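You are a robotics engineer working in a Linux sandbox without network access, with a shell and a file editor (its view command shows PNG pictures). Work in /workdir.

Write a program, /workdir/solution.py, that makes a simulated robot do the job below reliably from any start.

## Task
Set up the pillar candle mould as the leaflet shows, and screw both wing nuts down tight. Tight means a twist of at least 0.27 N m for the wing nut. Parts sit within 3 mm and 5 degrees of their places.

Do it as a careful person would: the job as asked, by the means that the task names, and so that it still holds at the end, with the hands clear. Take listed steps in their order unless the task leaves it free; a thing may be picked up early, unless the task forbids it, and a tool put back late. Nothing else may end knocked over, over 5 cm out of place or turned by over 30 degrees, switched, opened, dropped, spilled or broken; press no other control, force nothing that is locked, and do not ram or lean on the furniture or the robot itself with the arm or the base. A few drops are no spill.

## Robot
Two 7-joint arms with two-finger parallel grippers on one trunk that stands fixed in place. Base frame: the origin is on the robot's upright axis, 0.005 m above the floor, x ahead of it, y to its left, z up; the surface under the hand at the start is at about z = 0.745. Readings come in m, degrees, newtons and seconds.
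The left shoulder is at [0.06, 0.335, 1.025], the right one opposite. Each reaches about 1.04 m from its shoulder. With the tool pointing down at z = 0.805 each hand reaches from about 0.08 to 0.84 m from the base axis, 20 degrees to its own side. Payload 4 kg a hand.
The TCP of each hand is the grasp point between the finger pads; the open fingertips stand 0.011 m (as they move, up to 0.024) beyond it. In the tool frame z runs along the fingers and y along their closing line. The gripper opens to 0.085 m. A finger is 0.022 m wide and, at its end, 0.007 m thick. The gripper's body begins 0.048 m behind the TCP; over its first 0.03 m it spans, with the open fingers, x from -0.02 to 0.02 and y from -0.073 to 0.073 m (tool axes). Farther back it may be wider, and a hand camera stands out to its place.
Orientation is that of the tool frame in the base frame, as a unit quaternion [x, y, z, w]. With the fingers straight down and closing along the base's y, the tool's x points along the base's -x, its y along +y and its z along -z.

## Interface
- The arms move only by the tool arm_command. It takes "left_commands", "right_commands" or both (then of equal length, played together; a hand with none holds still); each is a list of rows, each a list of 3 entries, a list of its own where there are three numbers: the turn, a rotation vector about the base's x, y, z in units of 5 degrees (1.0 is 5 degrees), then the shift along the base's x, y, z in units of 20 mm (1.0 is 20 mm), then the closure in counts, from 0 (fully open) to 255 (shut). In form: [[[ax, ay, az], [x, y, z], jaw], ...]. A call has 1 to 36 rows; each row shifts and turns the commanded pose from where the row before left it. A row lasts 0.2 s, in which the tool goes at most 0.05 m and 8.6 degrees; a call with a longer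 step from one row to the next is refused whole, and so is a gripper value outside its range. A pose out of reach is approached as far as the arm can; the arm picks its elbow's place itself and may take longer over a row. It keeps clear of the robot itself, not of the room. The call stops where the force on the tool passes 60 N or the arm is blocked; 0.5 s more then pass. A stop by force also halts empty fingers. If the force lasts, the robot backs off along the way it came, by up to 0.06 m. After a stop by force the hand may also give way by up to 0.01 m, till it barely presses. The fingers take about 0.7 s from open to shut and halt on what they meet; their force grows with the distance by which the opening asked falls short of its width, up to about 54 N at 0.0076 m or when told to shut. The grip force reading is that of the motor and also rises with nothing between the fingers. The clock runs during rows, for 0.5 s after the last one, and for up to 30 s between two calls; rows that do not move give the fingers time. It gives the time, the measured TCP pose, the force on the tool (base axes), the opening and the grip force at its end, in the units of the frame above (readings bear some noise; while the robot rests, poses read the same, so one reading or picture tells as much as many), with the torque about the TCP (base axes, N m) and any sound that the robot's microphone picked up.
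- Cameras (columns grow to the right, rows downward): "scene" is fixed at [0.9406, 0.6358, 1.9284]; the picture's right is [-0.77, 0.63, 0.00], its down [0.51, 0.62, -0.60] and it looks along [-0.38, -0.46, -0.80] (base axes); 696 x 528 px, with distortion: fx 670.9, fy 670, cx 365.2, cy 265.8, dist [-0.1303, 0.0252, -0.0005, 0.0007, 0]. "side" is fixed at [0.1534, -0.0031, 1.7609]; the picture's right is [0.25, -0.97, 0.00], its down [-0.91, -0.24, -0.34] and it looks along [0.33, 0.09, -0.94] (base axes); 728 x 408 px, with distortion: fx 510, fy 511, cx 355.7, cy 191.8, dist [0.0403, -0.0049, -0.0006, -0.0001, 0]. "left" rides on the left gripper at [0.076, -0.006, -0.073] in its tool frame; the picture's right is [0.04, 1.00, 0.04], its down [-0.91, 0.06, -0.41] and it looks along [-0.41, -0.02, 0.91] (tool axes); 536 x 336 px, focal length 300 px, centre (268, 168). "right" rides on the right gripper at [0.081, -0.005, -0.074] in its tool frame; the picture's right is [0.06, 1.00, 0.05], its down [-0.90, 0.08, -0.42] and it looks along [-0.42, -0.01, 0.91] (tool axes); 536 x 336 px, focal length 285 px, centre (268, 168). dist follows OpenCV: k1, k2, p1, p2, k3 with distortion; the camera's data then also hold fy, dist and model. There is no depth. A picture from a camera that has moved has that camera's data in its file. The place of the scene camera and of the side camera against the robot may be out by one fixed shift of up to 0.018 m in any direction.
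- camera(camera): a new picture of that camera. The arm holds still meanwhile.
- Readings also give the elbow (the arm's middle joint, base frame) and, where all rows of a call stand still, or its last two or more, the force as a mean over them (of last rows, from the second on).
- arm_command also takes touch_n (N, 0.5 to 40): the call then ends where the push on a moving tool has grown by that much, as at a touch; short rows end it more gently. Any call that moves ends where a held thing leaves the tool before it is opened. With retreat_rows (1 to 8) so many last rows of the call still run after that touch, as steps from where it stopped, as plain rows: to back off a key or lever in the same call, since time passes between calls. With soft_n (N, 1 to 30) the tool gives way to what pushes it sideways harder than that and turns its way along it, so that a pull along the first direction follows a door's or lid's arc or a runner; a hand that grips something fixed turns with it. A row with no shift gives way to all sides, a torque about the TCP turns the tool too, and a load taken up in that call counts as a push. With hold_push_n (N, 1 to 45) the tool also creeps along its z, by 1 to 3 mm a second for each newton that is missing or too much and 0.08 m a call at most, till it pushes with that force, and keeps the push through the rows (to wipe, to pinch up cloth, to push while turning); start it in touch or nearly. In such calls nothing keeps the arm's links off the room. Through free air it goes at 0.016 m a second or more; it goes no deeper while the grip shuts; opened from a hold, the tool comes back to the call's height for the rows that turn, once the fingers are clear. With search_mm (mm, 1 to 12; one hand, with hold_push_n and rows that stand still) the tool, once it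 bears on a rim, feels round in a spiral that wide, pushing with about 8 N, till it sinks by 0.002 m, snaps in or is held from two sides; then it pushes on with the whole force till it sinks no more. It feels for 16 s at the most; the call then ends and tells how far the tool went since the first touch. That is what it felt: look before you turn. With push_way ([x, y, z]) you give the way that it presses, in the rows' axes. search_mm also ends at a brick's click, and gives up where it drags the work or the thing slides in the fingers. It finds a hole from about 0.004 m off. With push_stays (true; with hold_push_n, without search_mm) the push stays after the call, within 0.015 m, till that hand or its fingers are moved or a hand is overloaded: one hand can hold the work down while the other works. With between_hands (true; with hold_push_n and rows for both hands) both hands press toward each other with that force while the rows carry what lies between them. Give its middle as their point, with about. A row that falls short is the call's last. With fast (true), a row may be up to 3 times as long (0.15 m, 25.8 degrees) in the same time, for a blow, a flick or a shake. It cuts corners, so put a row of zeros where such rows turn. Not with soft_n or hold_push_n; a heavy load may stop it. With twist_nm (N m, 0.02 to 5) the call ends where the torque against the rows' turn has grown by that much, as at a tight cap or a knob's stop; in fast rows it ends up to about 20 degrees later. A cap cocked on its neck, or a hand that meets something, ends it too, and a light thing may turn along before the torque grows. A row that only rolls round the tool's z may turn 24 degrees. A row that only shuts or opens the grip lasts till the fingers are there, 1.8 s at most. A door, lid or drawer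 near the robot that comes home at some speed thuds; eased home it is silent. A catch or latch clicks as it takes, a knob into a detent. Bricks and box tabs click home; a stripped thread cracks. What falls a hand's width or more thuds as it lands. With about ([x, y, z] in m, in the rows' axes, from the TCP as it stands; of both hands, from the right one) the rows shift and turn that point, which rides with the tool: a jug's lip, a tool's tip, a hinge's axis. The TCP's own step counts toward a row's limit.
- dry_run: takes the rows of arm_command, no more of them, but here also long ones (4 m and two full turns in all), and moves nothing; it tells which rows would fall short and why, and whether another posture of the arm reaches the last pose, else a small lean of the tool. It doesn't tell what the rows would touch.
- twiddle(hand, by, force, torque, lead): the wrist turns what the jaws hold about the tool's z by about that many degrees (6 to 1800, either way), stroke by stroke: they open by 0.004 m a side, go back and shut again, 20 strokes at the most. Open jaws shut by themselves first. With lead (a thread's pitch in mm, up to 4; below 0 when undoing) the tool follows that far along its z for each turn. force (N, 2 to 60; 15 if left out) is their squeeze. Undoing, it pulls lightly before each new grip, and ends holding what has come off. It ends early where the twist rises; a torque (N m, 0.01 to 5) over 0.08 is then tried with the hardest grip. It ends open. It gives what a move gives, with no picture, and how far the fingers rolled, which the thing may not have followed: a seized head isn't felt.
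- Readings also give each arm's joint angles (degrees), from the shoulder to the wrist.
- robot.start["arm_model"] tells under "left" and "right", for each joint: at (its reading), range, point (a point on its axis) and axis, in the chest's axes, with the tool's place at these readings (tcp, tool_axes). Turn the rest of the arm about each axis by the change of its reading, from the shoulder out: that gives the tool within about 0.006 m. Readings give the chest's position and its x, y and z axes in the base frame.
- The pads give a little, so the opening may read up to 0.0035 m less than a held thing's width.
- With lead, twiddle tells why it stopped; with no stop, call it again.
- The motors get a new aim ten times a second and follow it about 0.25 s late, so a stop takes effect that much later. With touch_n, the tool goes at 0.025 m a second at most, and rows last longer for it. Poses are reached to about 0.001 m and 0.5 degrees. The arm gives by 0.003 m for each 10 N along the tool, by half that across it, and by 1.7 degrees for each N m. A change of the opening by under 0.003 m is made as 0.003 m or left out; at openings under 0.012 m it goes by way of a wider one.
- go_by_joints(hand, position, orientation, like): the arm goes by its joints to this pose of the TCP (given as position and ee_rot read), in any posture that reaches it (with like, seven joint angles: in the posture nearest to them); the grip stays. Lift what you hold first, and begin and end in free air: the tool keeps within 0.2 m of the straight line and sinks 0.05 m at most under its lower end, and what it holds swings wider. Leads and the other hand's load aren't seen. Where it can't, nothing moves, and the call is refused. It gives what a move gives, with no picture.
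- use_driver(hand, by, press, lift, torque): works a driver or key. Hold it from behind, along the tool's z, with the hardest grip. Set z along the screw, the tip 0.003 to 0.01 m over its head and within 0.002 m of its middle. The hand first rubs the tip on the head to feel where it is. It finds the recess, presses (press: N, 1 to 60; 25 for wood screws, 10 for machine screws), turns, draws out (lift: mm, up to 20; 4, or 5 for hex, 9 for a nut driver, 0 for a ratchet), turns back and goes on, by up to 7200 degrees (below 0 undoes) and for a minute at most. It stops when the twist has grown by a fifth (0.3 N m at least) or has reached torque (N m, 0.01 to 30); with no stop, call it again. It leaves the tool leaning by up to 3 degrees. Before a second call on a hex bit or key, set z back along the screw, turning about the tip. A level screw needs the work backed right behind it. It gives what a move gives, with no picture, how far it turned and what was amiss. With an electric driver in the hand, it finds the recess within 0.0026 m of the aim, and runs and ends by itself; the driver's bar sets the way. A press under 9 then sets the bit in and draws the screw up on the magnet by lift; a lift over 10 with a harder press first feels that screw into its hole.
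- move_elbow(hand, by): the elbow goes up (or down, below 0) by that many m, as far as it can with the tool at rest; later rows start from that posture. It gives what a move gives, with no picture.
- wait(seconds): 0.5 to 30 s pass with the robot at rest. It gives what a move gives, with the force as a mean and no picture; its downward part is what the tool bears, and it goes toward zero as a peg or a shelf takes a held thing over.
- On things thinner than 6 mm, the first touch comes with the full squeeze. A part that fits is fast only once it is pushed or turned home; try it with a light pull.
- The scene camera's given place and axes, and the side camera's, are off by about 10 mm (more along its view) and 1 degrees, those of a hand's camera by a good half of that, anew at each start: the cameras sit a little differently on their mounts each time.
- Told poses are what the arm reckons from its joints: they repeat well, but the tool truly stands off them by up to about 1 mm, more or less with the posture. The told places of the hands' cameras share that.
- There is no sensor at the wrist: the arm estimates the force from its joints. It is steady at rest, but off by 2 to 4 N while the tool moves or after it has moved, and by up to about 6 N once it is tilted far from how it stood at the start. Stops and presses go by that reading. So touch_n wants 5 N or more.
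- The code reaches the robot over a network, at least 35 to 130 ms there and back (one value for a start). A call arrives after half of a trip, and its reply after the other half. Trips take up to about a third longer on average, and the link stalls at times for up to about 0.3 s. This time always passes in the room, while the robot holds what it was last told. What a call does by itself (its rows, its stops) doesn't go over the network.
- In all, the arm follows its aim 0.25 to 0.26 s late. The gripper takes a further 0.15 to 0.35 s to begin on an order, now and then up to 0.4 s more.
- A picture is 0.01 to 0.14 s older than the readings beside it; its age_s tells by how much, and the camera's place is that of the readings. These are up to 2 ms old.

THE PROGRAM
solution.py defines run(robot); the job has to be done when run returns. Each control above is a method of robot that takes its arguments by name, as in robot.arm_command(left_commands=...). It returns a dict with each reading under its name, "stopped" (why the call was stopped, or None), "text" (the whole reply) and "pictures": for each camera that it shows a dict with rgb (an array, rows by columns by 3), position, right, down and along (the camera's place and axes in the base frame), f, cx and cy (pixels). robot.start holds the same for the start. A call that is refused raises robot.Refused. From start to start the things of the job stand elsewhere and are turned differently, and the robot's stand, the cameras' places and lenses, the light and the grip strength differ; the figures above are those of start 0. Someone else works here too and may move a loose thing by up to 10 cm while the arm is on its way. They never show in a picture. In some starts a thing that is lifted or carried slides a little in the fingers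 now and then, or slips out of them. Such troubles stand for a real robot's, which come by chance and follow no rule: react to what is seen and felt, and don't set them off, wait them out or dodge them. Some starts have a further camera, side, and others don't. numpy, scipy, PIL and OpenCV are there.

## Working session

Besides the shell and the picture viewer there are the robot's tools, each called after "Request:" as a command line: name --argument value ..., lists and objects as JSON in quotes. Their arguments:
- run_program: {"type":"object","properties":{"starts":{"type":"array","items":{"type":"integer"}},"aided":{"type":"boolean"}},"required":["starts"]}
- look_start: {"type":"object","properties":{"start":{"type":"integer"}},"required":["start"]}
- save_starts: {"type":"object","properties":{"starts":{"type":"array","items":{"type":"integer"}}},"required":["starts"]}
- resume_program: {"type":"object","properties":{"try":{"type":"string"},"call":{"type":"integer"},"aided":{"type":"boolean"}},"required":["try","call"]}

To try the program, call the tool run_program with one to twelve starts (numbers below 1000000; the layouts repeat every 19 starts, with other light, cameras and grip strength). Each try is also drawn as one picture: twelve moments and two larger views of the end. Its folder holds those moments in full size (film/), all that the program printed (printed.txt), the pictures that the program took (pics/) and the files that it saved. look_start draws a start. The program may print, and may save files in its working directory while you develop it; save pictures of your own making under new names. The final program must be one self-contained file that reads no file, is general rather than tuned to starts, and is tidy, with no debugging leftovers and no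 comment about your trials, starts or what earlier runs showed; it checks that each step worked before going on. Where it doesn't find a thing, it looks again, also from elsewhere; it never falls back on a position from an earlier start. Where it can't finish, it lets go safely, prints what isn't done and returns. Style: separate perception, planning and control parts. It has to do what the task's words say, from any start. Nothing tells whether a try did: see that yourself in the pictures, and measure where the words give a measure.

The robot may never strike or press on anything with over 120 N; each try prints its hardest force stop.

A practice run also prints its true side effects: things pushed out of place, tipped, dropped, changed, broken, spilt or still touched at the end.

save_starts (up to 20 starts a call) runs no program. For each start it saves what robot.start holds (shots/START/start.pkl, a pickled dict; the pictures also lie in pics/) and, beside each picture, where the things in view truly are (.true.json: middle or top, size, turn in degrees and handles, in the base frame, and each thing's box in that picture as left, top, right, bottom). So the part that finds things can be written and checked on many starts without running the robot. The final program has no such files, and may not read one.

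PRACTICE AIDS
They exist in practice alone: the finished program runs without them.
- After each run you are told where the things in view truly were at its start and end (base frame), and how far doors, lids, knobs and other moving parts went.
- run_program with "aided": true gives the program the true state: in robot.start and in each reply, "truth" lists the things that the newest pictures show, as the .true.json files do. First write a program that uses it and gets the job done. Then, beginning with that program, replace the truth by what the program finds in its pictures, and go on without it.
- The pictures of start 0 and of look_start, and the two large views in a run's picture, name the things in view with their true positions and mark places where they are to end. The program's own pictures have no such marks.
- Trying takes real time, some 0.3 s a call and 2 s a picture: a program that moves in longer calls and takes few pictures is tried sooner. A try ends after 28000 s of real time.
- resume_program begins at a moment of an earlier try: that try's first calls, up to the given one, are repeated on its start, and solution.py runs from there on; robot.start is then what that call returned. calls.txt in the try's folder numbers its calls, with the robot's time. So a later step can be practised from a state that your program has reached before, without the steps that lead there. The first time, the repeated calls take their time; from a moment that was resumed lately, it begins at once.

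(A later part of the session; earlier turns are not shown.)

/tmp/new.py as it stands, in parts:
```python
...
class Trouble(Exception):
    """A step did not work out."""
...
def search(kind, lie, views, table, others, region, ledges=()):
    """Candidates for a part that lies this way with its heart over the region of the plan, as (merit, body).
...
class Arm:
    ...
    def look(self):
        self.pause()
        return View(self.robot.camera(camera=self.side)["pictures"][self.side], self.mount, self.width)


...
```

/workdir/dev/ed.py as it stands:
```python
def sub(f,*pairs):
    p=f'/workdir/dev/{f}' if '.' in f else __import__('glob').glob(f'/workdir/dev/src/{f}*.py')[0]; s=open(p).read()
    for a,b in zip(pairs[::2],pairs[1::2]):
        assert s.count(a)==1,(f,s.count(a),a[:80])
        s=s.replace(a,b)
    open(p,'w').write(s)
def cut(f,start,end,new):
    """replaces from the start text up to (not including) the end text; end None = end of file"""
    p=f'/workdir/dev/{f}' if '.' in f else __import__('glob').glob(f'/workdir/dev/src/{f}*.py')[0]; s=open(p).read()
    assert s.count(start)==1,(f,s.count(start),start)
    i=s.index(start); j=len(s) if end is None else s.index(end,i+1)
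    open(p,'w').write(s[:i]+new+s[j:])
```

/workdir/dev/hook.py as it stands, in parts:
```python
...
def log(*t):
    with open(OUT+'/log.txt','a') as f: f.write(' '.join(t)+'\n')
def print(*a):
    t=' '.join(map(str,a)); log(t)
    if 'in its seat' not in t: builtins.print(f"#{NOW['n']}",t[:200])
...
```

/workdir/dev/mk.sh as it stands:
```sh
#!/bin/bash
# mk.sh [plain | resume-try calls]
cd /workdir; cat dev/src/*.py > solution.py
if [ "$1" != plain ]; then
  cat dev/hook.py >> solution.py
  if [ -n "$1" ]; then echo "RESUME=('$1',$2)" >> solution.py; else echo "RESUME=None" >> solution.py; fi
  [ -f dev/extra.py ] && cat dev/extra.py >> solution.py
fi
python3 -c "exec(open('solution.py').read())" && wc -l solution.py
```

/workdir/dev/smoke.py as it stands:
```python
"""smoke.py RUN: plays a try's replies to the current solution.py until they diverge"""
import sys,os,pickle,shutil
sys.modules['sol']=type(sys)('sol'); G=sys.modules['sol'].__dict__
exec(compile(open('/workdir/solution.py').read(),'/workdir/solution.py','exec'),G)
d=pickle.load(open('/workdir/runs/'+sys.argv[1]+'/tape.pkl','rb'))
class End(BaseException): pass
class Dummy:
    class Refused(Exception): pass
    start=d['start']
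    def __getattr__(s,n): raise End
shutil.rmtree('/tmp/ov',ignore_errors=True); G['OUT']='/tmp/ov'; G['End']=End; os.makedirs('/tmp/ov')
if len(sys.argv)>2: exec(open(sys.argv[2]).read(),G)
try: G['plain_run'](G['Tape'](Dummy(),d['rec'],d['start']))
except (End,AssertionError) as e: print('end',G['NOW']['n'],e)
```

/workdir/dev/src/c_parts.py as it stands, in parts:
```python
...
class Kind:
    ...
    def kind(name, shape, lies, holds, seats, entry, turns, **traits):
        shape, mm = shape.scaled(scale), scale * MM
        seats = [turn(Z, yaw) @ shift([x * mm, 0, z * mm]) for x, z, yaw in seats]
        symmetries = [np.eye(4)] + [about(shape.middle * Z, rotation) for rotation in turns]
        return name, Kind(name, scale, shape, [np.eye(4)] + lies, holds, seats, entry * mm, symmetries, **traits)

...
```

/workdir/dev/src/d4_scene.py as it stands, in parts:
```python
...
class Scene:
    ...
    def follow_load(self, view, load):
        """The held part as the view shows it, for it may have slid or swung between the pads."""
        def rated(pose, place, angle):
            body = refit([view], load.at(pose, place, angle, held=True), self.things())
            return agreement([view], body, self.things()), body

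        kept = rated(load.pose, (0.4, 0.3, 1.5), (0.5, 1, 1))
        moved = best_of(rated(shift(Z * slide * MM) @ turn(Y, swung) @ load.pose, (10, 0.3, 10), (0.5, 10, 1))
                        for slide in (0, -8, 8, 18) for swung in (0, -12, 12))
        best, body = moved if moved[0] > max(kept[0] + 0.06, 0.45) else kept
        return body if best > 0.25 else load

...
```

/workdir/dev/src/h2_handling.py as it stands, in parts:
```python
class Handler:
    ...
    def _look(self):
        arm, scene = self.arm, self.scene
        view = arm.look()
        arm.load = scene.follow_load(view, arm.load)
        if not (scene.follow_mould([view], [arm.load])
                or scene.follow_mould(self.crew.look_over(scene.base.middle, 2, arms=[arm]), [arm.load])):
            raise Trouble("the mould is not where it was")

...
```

View /workdir/view/b143d.png

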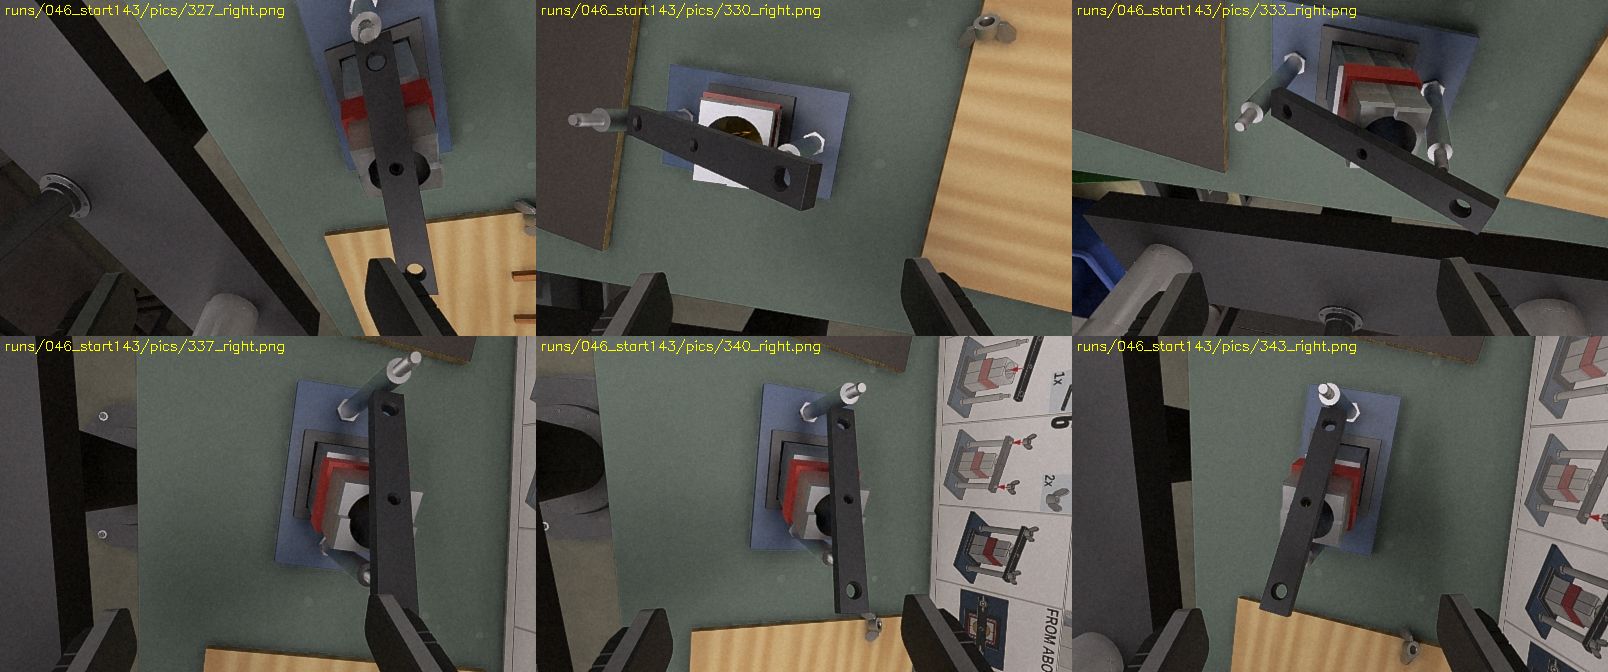

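```bash
cd /workdir; grep ' load ' runs/0[2-5]*/ov/log.txt | awk '$5<0.58 {split($1,a,"/"); print a[2],$4}' | sort | uniq -c; grep ' load ' runs/0[2-5]*/ov/log.txt | awk '$5<0.6 && $5>0.35' | cut -c1-170; cat dev/src/h1_crew.py
```

```text
      1 026_start53 half
      1 027_start75 bar
      1 029_start75 bar
      1 033_start88 half
      1 034_start90 half
      1 034_start92 half
    152 034_start93 bar
      1 035_start101 half
      1 035_start101 nut
    124 035_start102 nut
      1 037_start37 nut
      1 037_start42 nut
      1 037_start94 nut
      3 038_start118 nut
      6 038_start37 nut
      4 038_start42 nut
     11 038_start94 nut
      1 039_start118 nut
      1 039_start37 nut
      1 040_start118 nut
      1 040_start94 nut
      1 041_start102 nut
      1 041_start42 nut
runs/026_start53/ov/log.txt:#100 162s load half 0.56 [0.1 0. -0.] [0. 0.2 -0.] err [0.2 0.7 0.3] t0/0
runs/027_start75/ov/log.txt:#405 630s load bar 0.54 [-0.4 -0. 2.4] [-0. 1. 0.1] err [-1. -1.8 -0.5] t1/2
runs/029_start75/ov/log.txt:#423 651s load bar 0.51 [0.1 -0. 0.1] [-0. 0.1 0.1] err [-0.8 -1.3 -0.7] t0/180
runs/033_start88/ov/log.txt:#302 497s load half 0.58 [-0.2 0. -0.2] [-0.2 0.2 0.3] err [-0.3 0.9 -0.1] t0/1
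runs/033_start88/ov/log.txt:#360 578s load half 0.57 [0.3 0. -0.1] [-0. 0. -0.] err [-0.5 1.2 0.] t5/5
runs/034_start90/ov/log.txt:#426 695s load half 0.57 [0.6 0.1 0.3] [-0.1 -0.8 0.4] err [0.3 -1.2 0.7] t1/0
runs/034_start92/ov/log.txt:#262 406s load half 0.52 [-0.2 0.1 0.2] [0.2 -0.3 -0.2] err [-0.7 0.3 0.9] t0/0
runs/035_start101/ov/log.txt:#228 368s load half 0.38 [-0.1 0.1 -0.] [0. 0.1 0.] err [0.5 -0.3 0.1] t0/0
runs/035_start101/ov/log.txt:#345 530s load nut 0.57 [-0.1 0. -0.1] [0. 0.2 0.1] err [-1.1 0.4 0.1] t44/43
runs/038_start37/ov/log.txt:#721 1173s load nut 0.44 [-19.1 0.2 6.6] [-0.1 -24.3 0.] err [12.3 -15.7 -8.8] t110/98
runs/038_start42/ov/log.txt:#587 878s load nut 0.40 [-7.5 0. 17.7] [0. 22.9 0.] err [-4. -13.7 -16.1] t106/91
runs/038_start94/ov/log.txt:#393 636s load nut 0.37 [-35.3 0.3 49.2] [-0. -28.2 0.1] err [-5. 38.9 -49.5] t73/93
runs/038_start94/ov/log.txt:#398 642s load nut 0.42 [-9.3 0.1 -0.9] [-0. 0.5 -0.] err [-4.5 35.2 -58.1] t81/101
runs/040_start94/ov/log.txt:#281 514s load nut 0.37 [-0.1 -0.1 -0.4] [-0. 0.1 -0.] err [-6. 1.5 0.4] t114/114
runs/045_start133/ov/log.txt:#102 184s load half 0.59 [0.8 0. -0.4] [-0. -0.5 0.2] err [0.2 -0.2 1.4] t0/0
CLEAR = 0.19
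PARKED = [0, -25, 0, 110, 0, 90, 0]
SURVEY = [[0, -10, 0, 100, 0, 64, 0], [0, -10, 0, 100, 0, 46, 0], [35, -5, 0, 95, 0, 47, 0]]


class Crew:
    """Both arms, of which one moves over the table while the other is parked."""

    def __init__(self, robot):
        self.arms = [Arm(robot, side) for side in ("left", "right")]
        self.active, self.scene = None, None

    def take_posture(self, arm, joints):
        arm.jump(arm.kinematics.forward(joints), joints)

    def survey(self, swing_by):
        """Pictures of the whole table from high up."""
        views = []
        for arm in self.arms:
            self.take_posture(arm, PARKED)
        for arm in self.arms:
            for joints in SURVEY:
                self.take_posture(arm, np.add(joints, [swing_by, 0, 0, 0, 0, 0, 3 * swing_by]))
                views.append(arm.look())
            self.take_posture(arm, PARKED)
        return views

    def rise(self, arm, above):
        """Lifts the tool to this height over the table, or as near to it as the arm reaches."""
        for lift in np.arange(self.scene.table.height + above - arm.aim[2, 3], 0.005, -0.02):
            goal = within_reach(arm.kinematics, shift(Z * lift) @ arm.aim)
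            if goal is not None:
                arm.line(goal, 0.03)
                arm.aim = arm.pose
                return

    def park(self, arm):
        self.rise(arm, 0.29)
        self.take_posture(arm, PARKED)

    def use(self, arm):
        """Parks the arm that is out, unless it is this one."""
        if self.active not in (None, arm):
            self.park(self.active)
        self.active = arm

    def obstacles(self, arm, headroom=0.0):
        parked = [Body("hand", shape, Belief(other.kinematics.forward(PARKED)))
                  for other in self.arms if other is not arm for shape in (PALM, fingers(WIDE_OPEN))]
        return self.scene.obstacles(headroom=headroom) + parked

    def hop(self, arm, goal, headroom=0.0):
        """Goes to the goal. A load is looked at before the last leg, which is planned anew if it has slid down."""
        self.use(arm)
        routes = find_routes(arm, goal, self.obstacles(arm, headroom), self.scene.table)
        if not routes:
            raise NoWay("there is no clear way")
        for route in routes:
            arm.climb(route)
            load = arm.load
            if load and route is routes[-1] and self._load_has_slid(arm):
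                self.hop(arm, goal @ shift(load.middle - arm.load.middle), headroom)
                return
            arm.follow(route)

    def _load_has_slid(self, arm):
        seen = self.scene.follow_load(arm.look(), arm.load)
        before, now = (apply(arm.pose @ load.pose, load.shape.skin)[:, 2].min() for load in (arm.load, seen))
        if before - now < 4 * MM:
            return False
        arm.load = seen
        if before - now > 12 * MM:
            raise Trouble(f"the {seen.kind} is sliding out of the fingers")
        return True

    def travel(self, arm, goal):
        """Goes to the goal directly or, failing that, by way of the parking place."""
        try:
            self.hop(arm, goal)
        except NoWay:
            self.park(arm)
            self.hop(arm, goal)

    def look_at(self, target, distance, slant, earlier, arms=None, headroom=0.0, **aim):
        """A picture of the target that differs from the earlier ones, by the handiest of the arms."""
        def handiness(arm):
            return np.linalg.norm(arm.kinematics.shoulder - target) - 0.15 * (arm is self.active)

        for arm in sorted(arms or self.arms, key=handiness):
            goals = viewpoints(arm, target, distance, slant, self.obstacles(arm, headroom), earlier, **aim)
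            for goal in itertools.islice(goals, 8):
                with contextlib.suppress(NoWay):
                    self.hop(arm, goal, headroom)
                    return arm.look()
        raise NoWay("no camera can get there")

    def look_over(self, target, count, distance=0.33, slant=20, arms=None):
        """Pictures of a place from several sides, taken from over all that may stand there."""
        views = []
        for _ in range(count):
            views.append(self.look_at(target, distance, slant, views, arms, TALLEST, asides=(0,)))
        return views

    def get_bearings(self):
        """Finds the base and the furniture, and calibrates both cameras."""
        views = []
        for swing_by in (0, 10, -10):
            views += self.survey(swing_by)
            base = find_base(views, TABLE_HEIGHT)
            if base:
                break
        else:
            raise Trouble("the mould's base is not to be seen")
        self.scene = scene = Scene(views, base)
        left, right = self.arms
        right.kinematics.elbow_room = 0.2
        left.kinematics.elbow_room = np.clip(scene.table.left_end - 0.075 - left.kinematics.shoulder[1], 0.055, 0.2)
        scene.measure([view for arm in (right, left) for view in self.look_over(base.middle, 4, 0.23, 30, [arm])])
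        return scene
```

```bash
cd /workdir; export OMP_NUM_THREADS=1 OPENBLAS_NUM_THREADS=1; python3 - <<'EOF'
import glob,re,numpy as np
for f in sorted(glob.glob('runs/0[2-5]*/ov/log.txt')):
    if '038_' in f or '035_start102' in f or '034_start93' in f: continue
    for l in open(f):
        m=re.search(r' load (\w+) (\S+) \[(.*?)\] \[(.*?)\] (.*)',l)
        if m and (np.linalg.norm(np.array(m[3].split(),float))>5): print(f.split('/')[1],l.strip()[:130])
EOF
cat > /tmp/e.py <<'EOF'
from ed import *
sub('d4','''        """The held part as the view shows it, for it may have slid or swung between the pads."""''','''        """The held part as the view shows it, for it may have slid or swung between the pads; None if it doesn't."""''',
'''        return body if best > 0.25 else load''','''        return body if best > 0.3 else None''',
'''max(kept[0] + 0.06, 0.45)''','''max(kept[0] + 0.06, 0.5)''')
sub('h1','''seen = self.scene.follow_load(arm.look(), arm.load)''','''seen = self.scene.follow_load(arm.look(), arm.load) or arm.load''')
sub('h2','''        arm.load = scene.follow_load(view, arm.load)
''','''        seen = scene.follow_load(view, arm.load)
        if not seen:
            raise Trouble(f"the {self.kind.name} does not sit in the fingers as it should")
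        arm.load = seen
''')
EOF
cd dev; PYTHONPATH=. python3 /tmp/e.py; cd ..; dev/mk.sh; awk 'length>120' dev/src/*.py; (time python3 dev/smoke.py 051_start143) 2>&1 | tail -5; ls dev/extra.py
```

```text
023_start26 #71 135s load pin 0.87 [1.3 0. 28.7] [0. 1.7 -0.] err [-0.6 0.2 4.9] t2/0
025_start25 #72 140s load pin 0.83 [-1.8 0.1 14.8] [-0.1 3.2 0.] err [-1.5 0.8 3.8] t3/0
025_start29 #178 310s load band 0.80 [-0.1 -0. 5.3] [-0.1 -0.6 -0.] err [0.2 0.8 0.5] t1/0
025_start33 #172 284s load band 0.81 [-0.3 0. 6.7] [-0. -0.4 -0.] err [-1.1 0.5 0.1] t1/1
026_start39 #189 308s load half 0.80 [0.7 -0. 6.4] [0. 0.7 -0.] err [-1. 0.1 0.6] t1/0
026_start39 #229 376s load band 0.74 [-0.4 -0. 5.9] [0. -0.1 0.] err [-0.3 0.1 -0.1] t0/0
027_start69 #202 313s load pin 0.89 [3.8 0. -19.9] [0. 0.1 0.] err [0. -1.1 1.7] t0/0
029_start65 #237 399s load half 0.77 [0.5 -0. 8.4] [0. 0.4 -0.] err [0.2 -0.6 0.2] t0/0
029_start71 #338 520s load half 0.77 [0.8 0. 5.3] [-0. 1.6 0.] err [0.4 -0.1 0.5] t2/1
030_start76 #186 314s load band 0.85 [-0.1 0. 6.1] [0. 0. 0.1] err [0.1 -0.5 -0.1] t0/0
030_start77 #198 308s load half 0.65 [-2.3 0.2 18.6] [0.1 -2.6 -0.6] err [-0.7 -3.8 0.5] t3/4
030_start85 #139 228s load half 0.73 [-0.1 0. 5.4] [-0.1 -0.6 0.2] err [0.6 0.4 1.] t1/1
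031_start93 #118 203s load half 0.74 [-0.7 -0.1 6.2] [0.1 -0.5 0.1] err [-0.2 -0.4 0.6] t1/1
031_start93 #165 263s load half 0.69 [-0.7 -0.2 21.8] [0. -0.1 -0.3] err [-1.2 -0.4 0.2] t2/2
031_start94 #107 204s load half 0.90 [0.1 -0. 5.8] [0. 0.1 0.] err [0. -0.4 0.9] t0/0
031_start94 #182 320s load band 0.76 [0.1 -0. 6.7] [0.1 0.1 0.] err [-0.2 0.6 -0.8] t0/1
031_start97 #130 211s load half 0.85 [0.9 0. 5.] [-0.1 0.2 -0.2] err [-0.4 -0. 0.2] t0/0
032_start93 #118 203s load half 0.74 [-0.7 -0.1 6.2] [0.1 -0.5 0.1] err [-0.2 -0.4 0.6] t1/1
032_start93 #165 263s load half 0.69 [-0.7 -0.2 21.8] [0. -0.1 -0.3] err [-1.2 -0.4 0.2] t2/2
033_start94 #68 137s load half 0.85 [-0.6 -0.2 20.7] [0.1 -0.2 -0.] err [0.4 -0.5 1.4] t0/0
033_start94 #230 386s load band 0.74 [-0.6 -0. 5.2] [0.1 1.1 0.] err [0.1 0.5 -1.] t1/2
034_start92 #101 177s load pin 0.89 [-0.4 -0.1 22.8] [-0. 0.3 0.] err [-0.6 0.5 2.8] t0/0
034_start97 #261 403s load half 0.78 [0.1 0. 15.8] [-0.1 0.5 -0.] err [0.1 -0.6 -0.2] t0/0
034_start97 #338 541s load band 0.85 [0.8 -0. 8.8] [-0. -1.6 -0.1] err [-1.1 0.1 0.3] t2/1
034_start99 #137 205s load half 0.77 [3.1 -0.2 19.5] [0.1 -0.3 -0.5] err [0.3 0.9 0.] t0/0
035_start101 #173 276s load half 0.76 [2.4 0. -8.2] [-0.1 -12.4 0.1] err [-0. 0.4 8.9] t102/90
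035_start101 #266 426s load band 0.83 [0.5 0. 5.6] [0. -1. 0.1] err [0.1 -0.2 -0.2] t1/1
035_start81 #248 398s load band 0.79 [0.2 0.1 9.2] [0. -0.5 0.] err [-0.8 0.4 -0.2] t0/0
037_start37 #139 251s load half 0.86 [0.7 0.1 7.3] [-0. -0.2 -0.] err [0.7 0.9 0.2] t0/0
037_start37 #451 708s load nut 0.32 [-10.7 0.3 15.1] [0. 0.5 0.] err [5. 10.1 -13.7] t89/98
037_start75 #142 225s load half 0.76 [-2.2 0.1 18.6] [0.3 1.2 1.3] err [-0.3 -0.6 0.5] t1/1
037_start75 #207 318s load band 0.72 [0.1 -0. 6.8] [0. -0.5 -0.] err [-1.1 -1.2 -0.9] t1/0
037_start94 #476 694s load nut 0.27 [-9. -0.1 20.6] [-0. 9.7 -0.2] err [6.6 -10.1 -21.5] t91/99
041_start102 #574 902s load nut 0.26 [-0.3 -1. -5.3] [0. 0.7 -1.7] err [-5. 3.6 -6.3] t90/113
2569 solution.py
end 449 tape diverges at 449: go_by_joints arm_command

real	0m46.253s
user	0m45.980s
sys	0m0.199sls: cannot access 'dev/extra.py': No such file or directory
```

```bash
cd /workdir; dev/mk.sh plain; cp solution.py dev/final_v4.py; awk 'length>120' solution.py; python3 -m pyflakes solution.py 2>&1 | head
```

```text
2457 solution.py
python3.13: No module named pyflakes
```

Request:
run_program --starts '[146,147,148,149,150,151,152,153,154,155,156,157]'

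```text
start 146: the program ran to its end; ended at 998 s after 641 calls; force stops 0; side effects: none; picture: runs/052_start146/film.png
truly, at the start (base frame, m): mould base middle [0.524, -0.129, 0.821], turned -99.0 degrees; wick pin middle [0.53, 0.095, 0.826], turned 24.0 degrees; mould half middle [0.482, 0.238, 0.817], turned 143.0 degrees; mould half middle [0.391, 0.107, 0.817], turned -132.0 degrees; clamp band middle [0.391, -0.379, 0.78], turned -65.0 degrees; top bar middle [0.587, -0.368, 0.782], turned -86.0 degrees; wing nut middle [0.382, -0.286, 0.775], turned 63.0 degrees; wing nut middle [0.484, -0.526, 0.765], turned 173.0 degrees; mould clamp board middle [0.507, -0.374, 0.768], turned -86.0 degrees; mould half board middle [0.514, 0.143, 0.764], turned -97.0 degrees; mould leaflet middle [0.795, -0.123, 0.891], turned -94.0 degrees
truly, at the end (base frame, m): mould base middle [0.524, -0.129, 0.821], turned -99.0 degrees; wick pin middle [0.524, -0.129, 0.823], turned -2.0 degrees; mould half middle [0.527, -0.115, 0.818], turned 81.0 degrees; mould half middle [0.523, -0.142, 0.818], turned -99.0 degrees; clamp band middle [0.525, -0.129, 0.824], turned 81.0 degrees; top bar middle [0.525, -0.128, 0.871], turned -99.0 degrees; wing nut middle [0.534, -0.07, 0.886], turned 133.0 degrees; wing nut middle [0.515, -0.187, 0.886], turned 123.0 degrees; black bag middle [0.257, 0.709, 0.957], its own corners [[0.116, 0.52, 0.957], [0.378, 0.507, 0.96], [0.398, 0.906, 0.957], [0.135, 0.919, 0.957]], 100% lying open
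A pin is in its seat.
A half is in its seat.
A half is in its seat.
A band is in its seat.
A bar is in its seat.
Setback: the nut is not where it was thought to be.
A wing nut is tight.
A wing nut is tight.
The mould is set up and both wing nuts are tight.

start 147: the program ran to its end; ended at 1153 s after 709 calls; force stops 0; side effects: none; picture: runs/052_start147/film.png
truly, at the start (base frame, m): mould base middle [0.525, 0.068, 0.812], turned -46.0 degrees; wick pin middle [0.576, 0.431, 0.816], turned 77.0 degrees; mould half middle [0.677, 0.355, 0.807], turned 179.0 degrees; mould half middle [0.457, 0.396, 0.807], turned 154.0 degrees; clamp band middle [0.437, -0.279, 0.766], turned 35.0 degrees; top bar middle [0.637, -0.217, 0.768], turned -77.0 degrees; wing nut middle [0.447, -0.099, 0.751], turned -6.0 degrees; wing nut middle [0.604, -0.101, 0.761], turned -163.0 degrees; mould clamp board middle [0.554, -0.236, 0.754], turned -77.0 degrees; mould half board middle [0.555, 0.345, 0.75], turned -84.0 degrees; mould leaflet middle [0.828, 0.089, 0.877], turned -89.0 degrees
truly, at the end (base frame, m): mould base middle [0.524, 0.069, 0.812], turned -45.0 degrees; wick pin middle [0.524, 0.07, 0.813], turned 15.0 degrees; mould half middle [0.514, 0.079, 0.808], turned 134.0 degrees; mould half middle [0.534, 0.059, 0.808], turned -46.0 degrees; clamp band middle [0.524, 0.069, 0.814], turned 135.0 degrees; top bar middle [0.524, 0.069, 0.864], turned -45.0 degrees; wing nut middle [0.48, 0.115, 0.881], turned 37.0 degrees; wing nut middle [0.569, 0.024, 0.881], turned 6.0 degrees
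A pin is in its seat.
A half is in its seat.
A half is in its seat.
A band is in its seat.
A bar is in its seat.
A wing nut is tight.
A wing nut is tight.
The mould is set up and both wing nuts are tight.

start 148: the program ran to its end; ended at 950 s after 621 calls; force stops 0; side effects: none; picture: runs/052_start148/film.png
truly, at the start (base frame, m): mould base middle [0.456, -0.007, 0.824], turned 0.0 degrees; wick pin middle [0.609, 0.247, 0.828], turned 158.0 degrees; mould half middle [0.402, 0.249, 0.819], turned 19.0 degrees; mould half middle [0.507, 0.233, 0.819], turned -60.0 degrees; clamp band middle [0.446, -0.306, 0.78], turned -150.0 degrees; top bar middle [0.589, -0.329, 0.782], turned -99.0 degrees; wing nut middle [0.56, -0.209, 0.775], turned 153.0 degrees; wing nut middle [0.542, -0.432, 0.775], turned -80.0 degrees; mould clamp board middle [0.516, -0.318, 0.767], turned -99.0 degrees; mould half board middle [0.474, 0.281, 0.763], turned -85.0 degrees; mould leaflet middle [0.777, -0.054, 0.89], turned -88.0 degrees
truly, at the end (base frame, m): mould base middle [0.454, -0.011, 0.824], turned -3.0 degrees; wick pin middle [0.454, -0.011, 0.825], turned 126.0 degrees; mould half middle [0.469, -0.012, 0.82], turned -3.0 degrees; mould half middle [0.44, -0.01, 0.82], turned 177.0 degrees; clamp band middle [0.455, -0.011, 0.826], turned 177.0 degrees; top bar middle [0.454, -0.011, 0.876], turned 177.0 degrees; wing nut middle [0.391, -0.007, 0.892], turned 70.0 degrees; wing nut middle [0.517, -0.014, 0.892], turned 149.0 degrees; mould half board middle [0.474, 0.281, 0.763], turned -85.0 degrees
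A pin is in its seat.
A half is in its seat.
A half is in its seat.
A band is in its seat.
A bar is in its seat.
A wing nut is tight.
A wing nut is tight.
The mould is set up and both wing nuts are tight.

start 149: the program ran to its end; ended at 1160 s after 714 calls; force stops 0; side effects: none; picture: runs/052_start149/film.png
truly, at the start (base frame, m): mould base middle [0.591, -0.095, 0.808], turned 166.0 degrees; wick pin middle [0.772, 0.284, 0.813], turned 131.0 degrees; mould half middle [0.763, 0.098, 0.804], turned 169.0 degrees; mould half middle [0.654, 0.142, 0.804], turned 157.0 degrees; clamp band middle [0.518, -0.292, 0.764], turned -142.0 degrees; top bar middle [0.708, -0.322, 0.766], turned 95.0 degrees; wing nut middle [0.628, -0.395, 0.759], turned 115.0 degrees; wing nut middle [0.666, -0.396, 0.759], turned -111.0 degrees; mould clamp board middle [0.635, -0.335, 0.752], turned -90.0 degrees; mould half board middle [0.663, 0.192, 0.749], turned -97.0 degrees
truly, at the end (base frame, m): mould base middle [0.591, -0.098, 0.808], turned 162.0 degrees; wick pin middle [0.591, -0.097, 0.809], turned 97.0 degrees; mould half middle [0.604, -0.102, 0.804], turned -18.0 degrees; mould half middle [0.578, -0.093, 0.804], turned 162.0 degrees; clamp band middle [0.591, -0.097, 0.81], turned 163.0 degrees; top bar middle [0.591, -0.098, 0.859], turned -18.0 degrees; wing nut middle [0.65, -0.116, 0.875], turned 113.0 degrees; wing nut middle [0.533, -0.079, 0.875], turned -60.0 degrees
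A pin is in its seat.
A half is in its seat.
A half is in its seat.
A band is in its seat.
A bar is in its seat.
A wing nut is tight.
A wing nut is tight.
The mould is set up and both wing nuts are tight.

start 150: the program ran to its end; ended at 984 s after 625 calls; force stops 0; side effects: none; picture: runs/052_start150/film.png
truly, at the start (base frame, m): mould base middle [0.627, -0.06, 0.82], turned 40.0 degrees; wick pin middle [0.749, 0.293, 0.824], turned -15.0 degrees; mould half middle [0.679, 0.142, 0.815], turned -69.0 degrees; mould half middle [0.584, 0.319, 0.815], turned -23.0 degrees; clamp band middle [0.465, -0.402, 0.776], turned 173.0 degrees; top bar middle [0.64, -0.357, 0.778], turned -103.0 degrees; wing nut middle [0.415, -0.306, 0.765], turned 66.0 degrees; wing nut middle [0.675, -0.398, 0.772], turned -129.0 degrees; mould clamp board middle [0.565, -0.34, 0.764], turned -103.0 degrees; mould half board middle [0.618, 0.22, 0.759], turned -103.0 degrees
truly, at the end (base frame, m): mould base middle [0.627, -0.06, 0.82], turned 41.0 degrees; wick pin middle [0.627, -0.06, 0.821], turned -51.0 degrees; mould half middle [0.617, -0.069, 0.816], turned -140.0 degrees; mould half middle [0.638, -0.05, 0.816], turned 40.0 degrees; clamp band middle [0.627, -0.059, 0.822], turned -140.0 degrees; top bar middle [0.627, -0.06, 0.872], turned -139.0 degrees; wing nut middle [0.579, -0.1, 0.888], turned 81.0 degrees; wing nut middle [0.674, -0.019, 0.888], turned -106.0 degrees
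A pin is in its seat.
A half is in its seat.
A half is in its seat.
A band is in its seat.
A bar is in its seat.
A wing nut is tight.
A wing nut is tight.
The mould is set up and both wing nuts are tight.

start 151: the program ran to its end; ended at 1034 s after 680 calls; force stops 0; side effects: none; picture: runs/052_start151/film.png
truly, at the start (base frame, m): mould base middle [0.525, -0.014, 0.81], turned 53.0 degrees; wick pin middle [0.403, 0.179, 0.816], turned -38.0 degrees; mould half middle [0.438, 0.329, 0.807], turned 116.0 degrees; mould half middle [0.565, 0.189, 0.807], turned -168.0 degrees; clamp band middle [0.445, -0.448, 0.767], turned -23.0 degrees; top bar middle [0.645, -0.313, 0.774], turned -91.0 degrees; wing nut middle [0.518, -0.443, 0.757], turned -80.0 degrees; wing nut middle [0.549, -0.333, 0.766], turned -171.0 degrees; mould clamp board middle [0.559, -0.311, 0.759], turned -91.0 degrees; mould half board middle [0.5, 0.29, 0.754], turned -92.0 degrees; mould leaflet middle [0.815, -0.025, 0.881], turned -84.0 degrees
truly, at the end (base frame, m): mould base middle [0.523, -0.018, 0.81], turned 52.0 degrees; wick pin middle [0.523, -0.018, 0.812], turned -45.0 degrees; mould half middle [0.515, -0.028, 0.807], turned -128.0 degrees; mould half middle [0.532, -0.007, 0.807], turned 52.0 degrees; clamp band middle [0.524, -0.017, 0.813], turned 52.0 degrees; top bar middle [0.523, -0.018, 0.859], turned -128.0 degrees; wing nut middle [0.559, 0.029, 0.874], turned -94.0 degrees; wing nut middle [0.487, -0.064, 0.874], turned -94.0 degrees
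A pin is in its seat.
A half is in its seat.
A half is in its seat.
A band is in its seat.
A bar is in its seat.
A wing nut is tight.
A wing nut is tight.
The mould is set up and both wing nuts are tight.

start 152: the program ran to its end; ended at 1021 s after 656 calls; force stops 0; side effects: none; picture: runs/052_start152/film.png
truly, at the start (base frame, m): mould base middle [0.547, -0.068, 0.808], turned 105.0 degrees; wick pin middle [0.474, 0.194, 0.813], turned -152.0 degrees; mould half middle [0.492, 0.377, 0.804], turned 47.0 degrees; mould half middle [0.557, 0.354, 0.804], turned -4.0 degrees; clamp band middle [0.49, -0.258, 0.767], turned 121.0 degrees; top bar middle [0.698, -0.285, 0.77], turned 48.0 degrees; wing nut middle [0.536, -0.191, 0.763], turned -172.0 degrees; wing nut middle [0.627, -0.182, 0.762], turned 124.0 degrees; mould clamp board middle [0.612, -0.299, 0.755], turned -88.0 degrees; mould half board middle [0.59, 0.278, 0.751], turned -94.0 degrees
truly, at the end (base frame, m): mould base middle [0.543, -0.071, 0.808], turned 103.0 degrees; wick pin middle [0.543, -0.07, 0.809], turned -169.0 degrees; mould half middle [0.546, -0.084, 0.804], turned -77.0 degrees; mould half middle [0.54, -0.058, 0.804], turned 103.0 degrees; clamp band middle [0.543, -0.071, 0.81], turned -77.0 degrees; top bar middle [0.543, -0.071, 0.857], turned 103.0 degrees; wing nut middle [0.53, -0.013, 0.872], turned -102.0 degrees; wing nut middle [0.556, -0.129, 0.872], turned 61.0 degrees
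A pin is in its seat.
A half is in its seat.
A half is in its seat.
A band is in its seat.
A bar is in its seat.
A wing nut is tight.
A wing nut is tight.
The mould is set up and both wing nuts are tight.

start 153: the program ran to its end; ended at 1029 s after 637 calls; force stops 0; side effects: none; picture: runs/052_start153/film.png
truly, at the start (base frame, m): mould base middle [0.517, -0.042, 0.814], turned -172.0 degrees; wick pin middle [0.644, 0.299, 0.818], turned 12.0 degrees; mould half middle [0.42, 0.142, 0.81], turned 107.0 degrees; mould half middle [0.646, 0.2, 0.81], turned 118.0 degrees; clamp band middle [0.376, -0.263, 0.773], turned -147.0 degrees; top bar middle [0.575, -0.351, 0.775], turned -85.0 degrees; wing nut middle [0.502, -0.444, 0.768], turned 140.0 degrees; wing nut middle [0.441, -0.384, 0.768], turned -98.0 degrees; mould clamp board middle [0.49, -0.359, 0.76], turned -85.0 degrees; mould half board middle [0.551, 0.225, 0.756], turned -107.0 degrees
truly, at the end (base frame, m): mould base middle [0.513, -0.047, 0.814], turned -173.0 degrees; wick pin middle [0.513, -0.047, 0.816], turned -29.0 degrees; mould half middle [0.527, -0.046, 0.811], turned 7.0 degrees; mould half middle [0.5, -0.049, 0.811], turned -173.0 degrees; clamp band middle [0.513, -0.048, 0.817], turned -173.0 degrees; top bar middle [0.513, -0.047, 0.864], turned -174.0 degrees; wing nut middle [0.573, -0.04, 0.88], turned -7.0 degrees; wing nut middle [0.453, -0.054, 0.88], turned 177.0 degrees
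A pin is in its seat.
A half is in its seat.
A half is in its seat.
A band is in its seat.
A bar is in its seat.
A wing nut is tight.
A wing nut is tight.
The mould is set up and both wing nuts are tight.

start 154: the program ran to its end; ended at 1205 s after 784 calls; force stops 0; side effects: none; picture: runs/052_start154/film.png
truly, at the start (base frame, m): mould base middle [0.551, 0.136, 0.812], turned -145.0 degrees; wick pin middle [0.53, 0.468, 0.816], turned 166.0 degrees; mould half middle [0.392, 0.373, 0.807], turned 97.0 degrees; mould half middle [0.542, 0.337, 0.807], turned 140.0 degrees; clamp band middle [0.446, -0.133, 0.77], turned 146.0 degrees; top bar middle [0.627, -0.139, 0.772], turned -90.0 degrees; wing nut middle [0.457, -0.25, 0.765], turned -106.0 degrees; wing nut middle [0.532, -0.251, 0.765], turned 70.0 degrees; mould clamp board middle [0.546, -0.139, 0.758], turned -90.0 degrees; mould half board middle [0.48, 0.45, 0.753], turned -84.0 degrees; mould leaflet middle [0.783, 0.179, 0.881], turned -83.0 degrees
truly, at the end (base frame, m): mould base middle [0.541, 0.13, 0.812], turned -141.0 degrees; wick pin middle [0.542, 0.13, 0.813], turned 155.0 degrees; mould half middle [0.552, 0.138, 0.808], turned 39.0 degrees; mould half middle [0.531, 0.121, 0.808], turned -141.0 degrees; clamp band middle [0.542, 0.13, 0.814], turned -141.0 degrees; top bar middle [0.541, 0.13, 0.862], turned -141.0 degrees; wing nut middle [0.588, 0.168, 0.877], turned -168.0 degrees; wing nut middle [0.495, 0.092, 0.877], turned 64.0 degrees
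Setback: the part left the fingers.
Setback: the part left the fingers.
A pin is in its seat.
A half is in its seat.
Setback: the part left the fingers.
A half is in its seat.
A band is in its seat.
A bar is in its seat.
A wing nut is tight.
A wing nut is tight.
The mould is set up and both wing nuts are tight.

start 155: the program ran to its end; ended at 969 s after 639 calls; force stops 0; side effects: none; picture: runs/052_start155/film.png
truly, at the start (base frame, m): mould base middle [0.544, -0.131, 0.819], turned 72.0 degrees; wick pin middle [0.66, 0.142, 0.824], turned 87.0 degrees; mould half middle [0.533, 0.188, 0.815], turned 35.0 degrees; mould half middle [0.501, 0.105, 0.815], turned -120.0 degrees; clamp band middle [0.417, -0.278, 0.779], turned 124.0 degrees; top bar middle [0.579, -0.395, 0.782], turned 42.0 degrees; wing nut middle [0.632, -0.434, 0.774], turned 94.0 degrees; wing nut middle [0.514, -0.396, 0.774], turned -23.0 degrees; mould half board middle [0.566, 0.188, 0.762], turned -110.0 degrees; mould clamp board middle [0.512, -0.379, 0.767], turned -108.0 degrees; mould leaflet middle [0.819, -0.135, 0.89], turned -95.0 degrees
truly, at the end (base frame, m): mould base middle [0.541, -0.132, 0.819], turned 73.0 degrees; wick pin middle [0.542, -0.132, 0.82], turned 53.0 degrees; mould half middle [0.545, -0.119, 0.816], turned 73.0 degrees; mould half middle [0.538, -0.144, 0.816], turned -107.0 degrees; clamp band middle [0.542, -0.131, 0.821], turned -107.0 degrees; top bar middle [0.541, -0.132, 0.868], turned 74.0 degrees; wing nut middle [0.524, -0.188, 0.883], turned -53.0 degrees; wing nut middle [0.558, -0.075, 0.883], turned 139.0 degrees
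A pin is in its seat.
A half is in its seat.
A half is in its seat.
A band is in its seat.
A bar is in its seat.
A wing nut is tight.
A wing nut is tight.
The mould is set up and both wing nuts are tight.

start 156: the program ran to its end; ended at 1180 s after 767 calls; force stops 0; side effects: none; picture: runs/052_start156/film.png
truly, at the start (base frame, m): mould base middle [0.464, -0.015, 0.824], turned -151.0 degrees; wick pin middle [0.542, 0.374, 0.829], turned -9.0 degrees; mould half middle [0.417, 0.239, 0.819], turned 13.0 degrees; mould half middle [0.432, 0.408, 0.819], turned 145.0 degrees; clamp band middle [0.441, -0.267, 0.78], turned 76.0 degrees; top bar middle [0.559, -0.299, 0.78], turned -157.0 degrees; wing nut middle [0.362, -0.29, 0.775], turned 82.0 degrees; wing nut middle [0.614, -0.344, 0.764], turned 34.0 degrees; mould clamp board middle [0.48, -0.267, 0.767], turned -105.0 degrees; mould half board middle [0.519, 0.282, 0.763], turned -94.0 degrees; mould leaflet middle [0.787, -0.017, 0.89], turned -96.0 degrees
truly, at the end (base frame, m): mould base middle [0.457, -0.024, 0.824], turned -150.0 degrees; wick pin middle [0.456, -0.024, 0.826], turned -70.0 degrees; mould half middle [0.469, -0.017, 0.821], turned 30.0 degrees; mould half middle [0.444, -0.031, 0.821], turned -150.0 degrees; clamp band middle [0.457, -0.024, 0.827], turned 30.0 degrees; top bar middle [0.456, -0.024, 0.877], turned -150.0 degrees; wing nut middle [0.512, 0.007, 0.893], turned -66.0 degrees; wing nut middle [0.402, -0.056, 0.893], turned 118.0 degrees; mould clamp board middle [0.48, -0.267, 0.767], turned -105.0 degrees
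A pin is in its seat.
A half is in its seat.
A half is in its seat.
A band is in its seat.
A bar is in its seat.
A wing nut is tight.
A wing nut is tight.
The mould is set up and both wing nuts are tight.

start 157: the program ran to its end; ended at 1182 s after 779 calls; force stops 0; side effects: none; picture: runs/052_start157/film.png
truly, at the start (base frame, m): mould base middle [0.64, 0.13, 0.805], turned 149.0 degrees; wick pin middle [0.462, 0.272, 0.81], turned 93.0 degrees; mould half middle [0.57, 0.487, 0.802], turned -93.0 degrees; mould half middle [0.503, 0.374, 0.802], turned -168.0 degrees; clamp band middle [0.466, -0.118, 0.765], turned -22.0 degrees; top bar middle [0.68, -0.136, 0.768], turned -94.0 degrees; wing nut middle [0.637, -0.256, 0.761], turned -5.0 degrees; wing nut middle [0.576, -0.118, 0.761], turned -130.0 degrees; mould clamp board middle [0.601, -0.13, 0.753], turned -94.0 degrees; mould half board middle [0.54, 0.401, 0.749], turned -80.0 degrees
truly, at the end (base frame, m): mould base middle [0.622, 0.14, 0.805], turned 148.0 degrees; wick pin middle [0.622, 0.14, 0.807], turned -173.0 degrees; mould half middle [0.633, 0.133, 0.802], turned -32.0 degrees; mould half middle [0.611, 0.147, 0.802], turned 148.0 degrees; clamp band middle [0.622, 0.14, 0.808], turned -32.0 degrees; top bar middle [0.622, 0.14, 0.854], turned -33.0 degrees; wing nut middle [0.573, 0.171, 0.869], turned -21.0 degrees; wing nut middle [0.671, 0.109, 0.869], turned 156.0 degrees
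Setback: the part left the fingers.
A pin is in its seat.
A half is in its seat.
A half is in its seat.
A band is in its seat.
A bar is in its seat.
Setback: the nut is not where it was thought to be.
A wing nut is tight.
A wing nut is tight.
The mould is set up and both wing nuts are tight.
```

```bash
cd /workdir; ls runs/052_start154/film | tr '\n' ' '; python3 -c "
from PIL import Image
print(Image.open('runs/052_start154/film.png').size)"
```

```text
00_0s.png 01_39s.png 02_78s.png 03_152s.png 04_212s.png 05_294s.png 06_412s.png 07_565s.png 08_737s.png 09_907s.png 10_1062s.png 11_1205s.png (1280, 1000)
```

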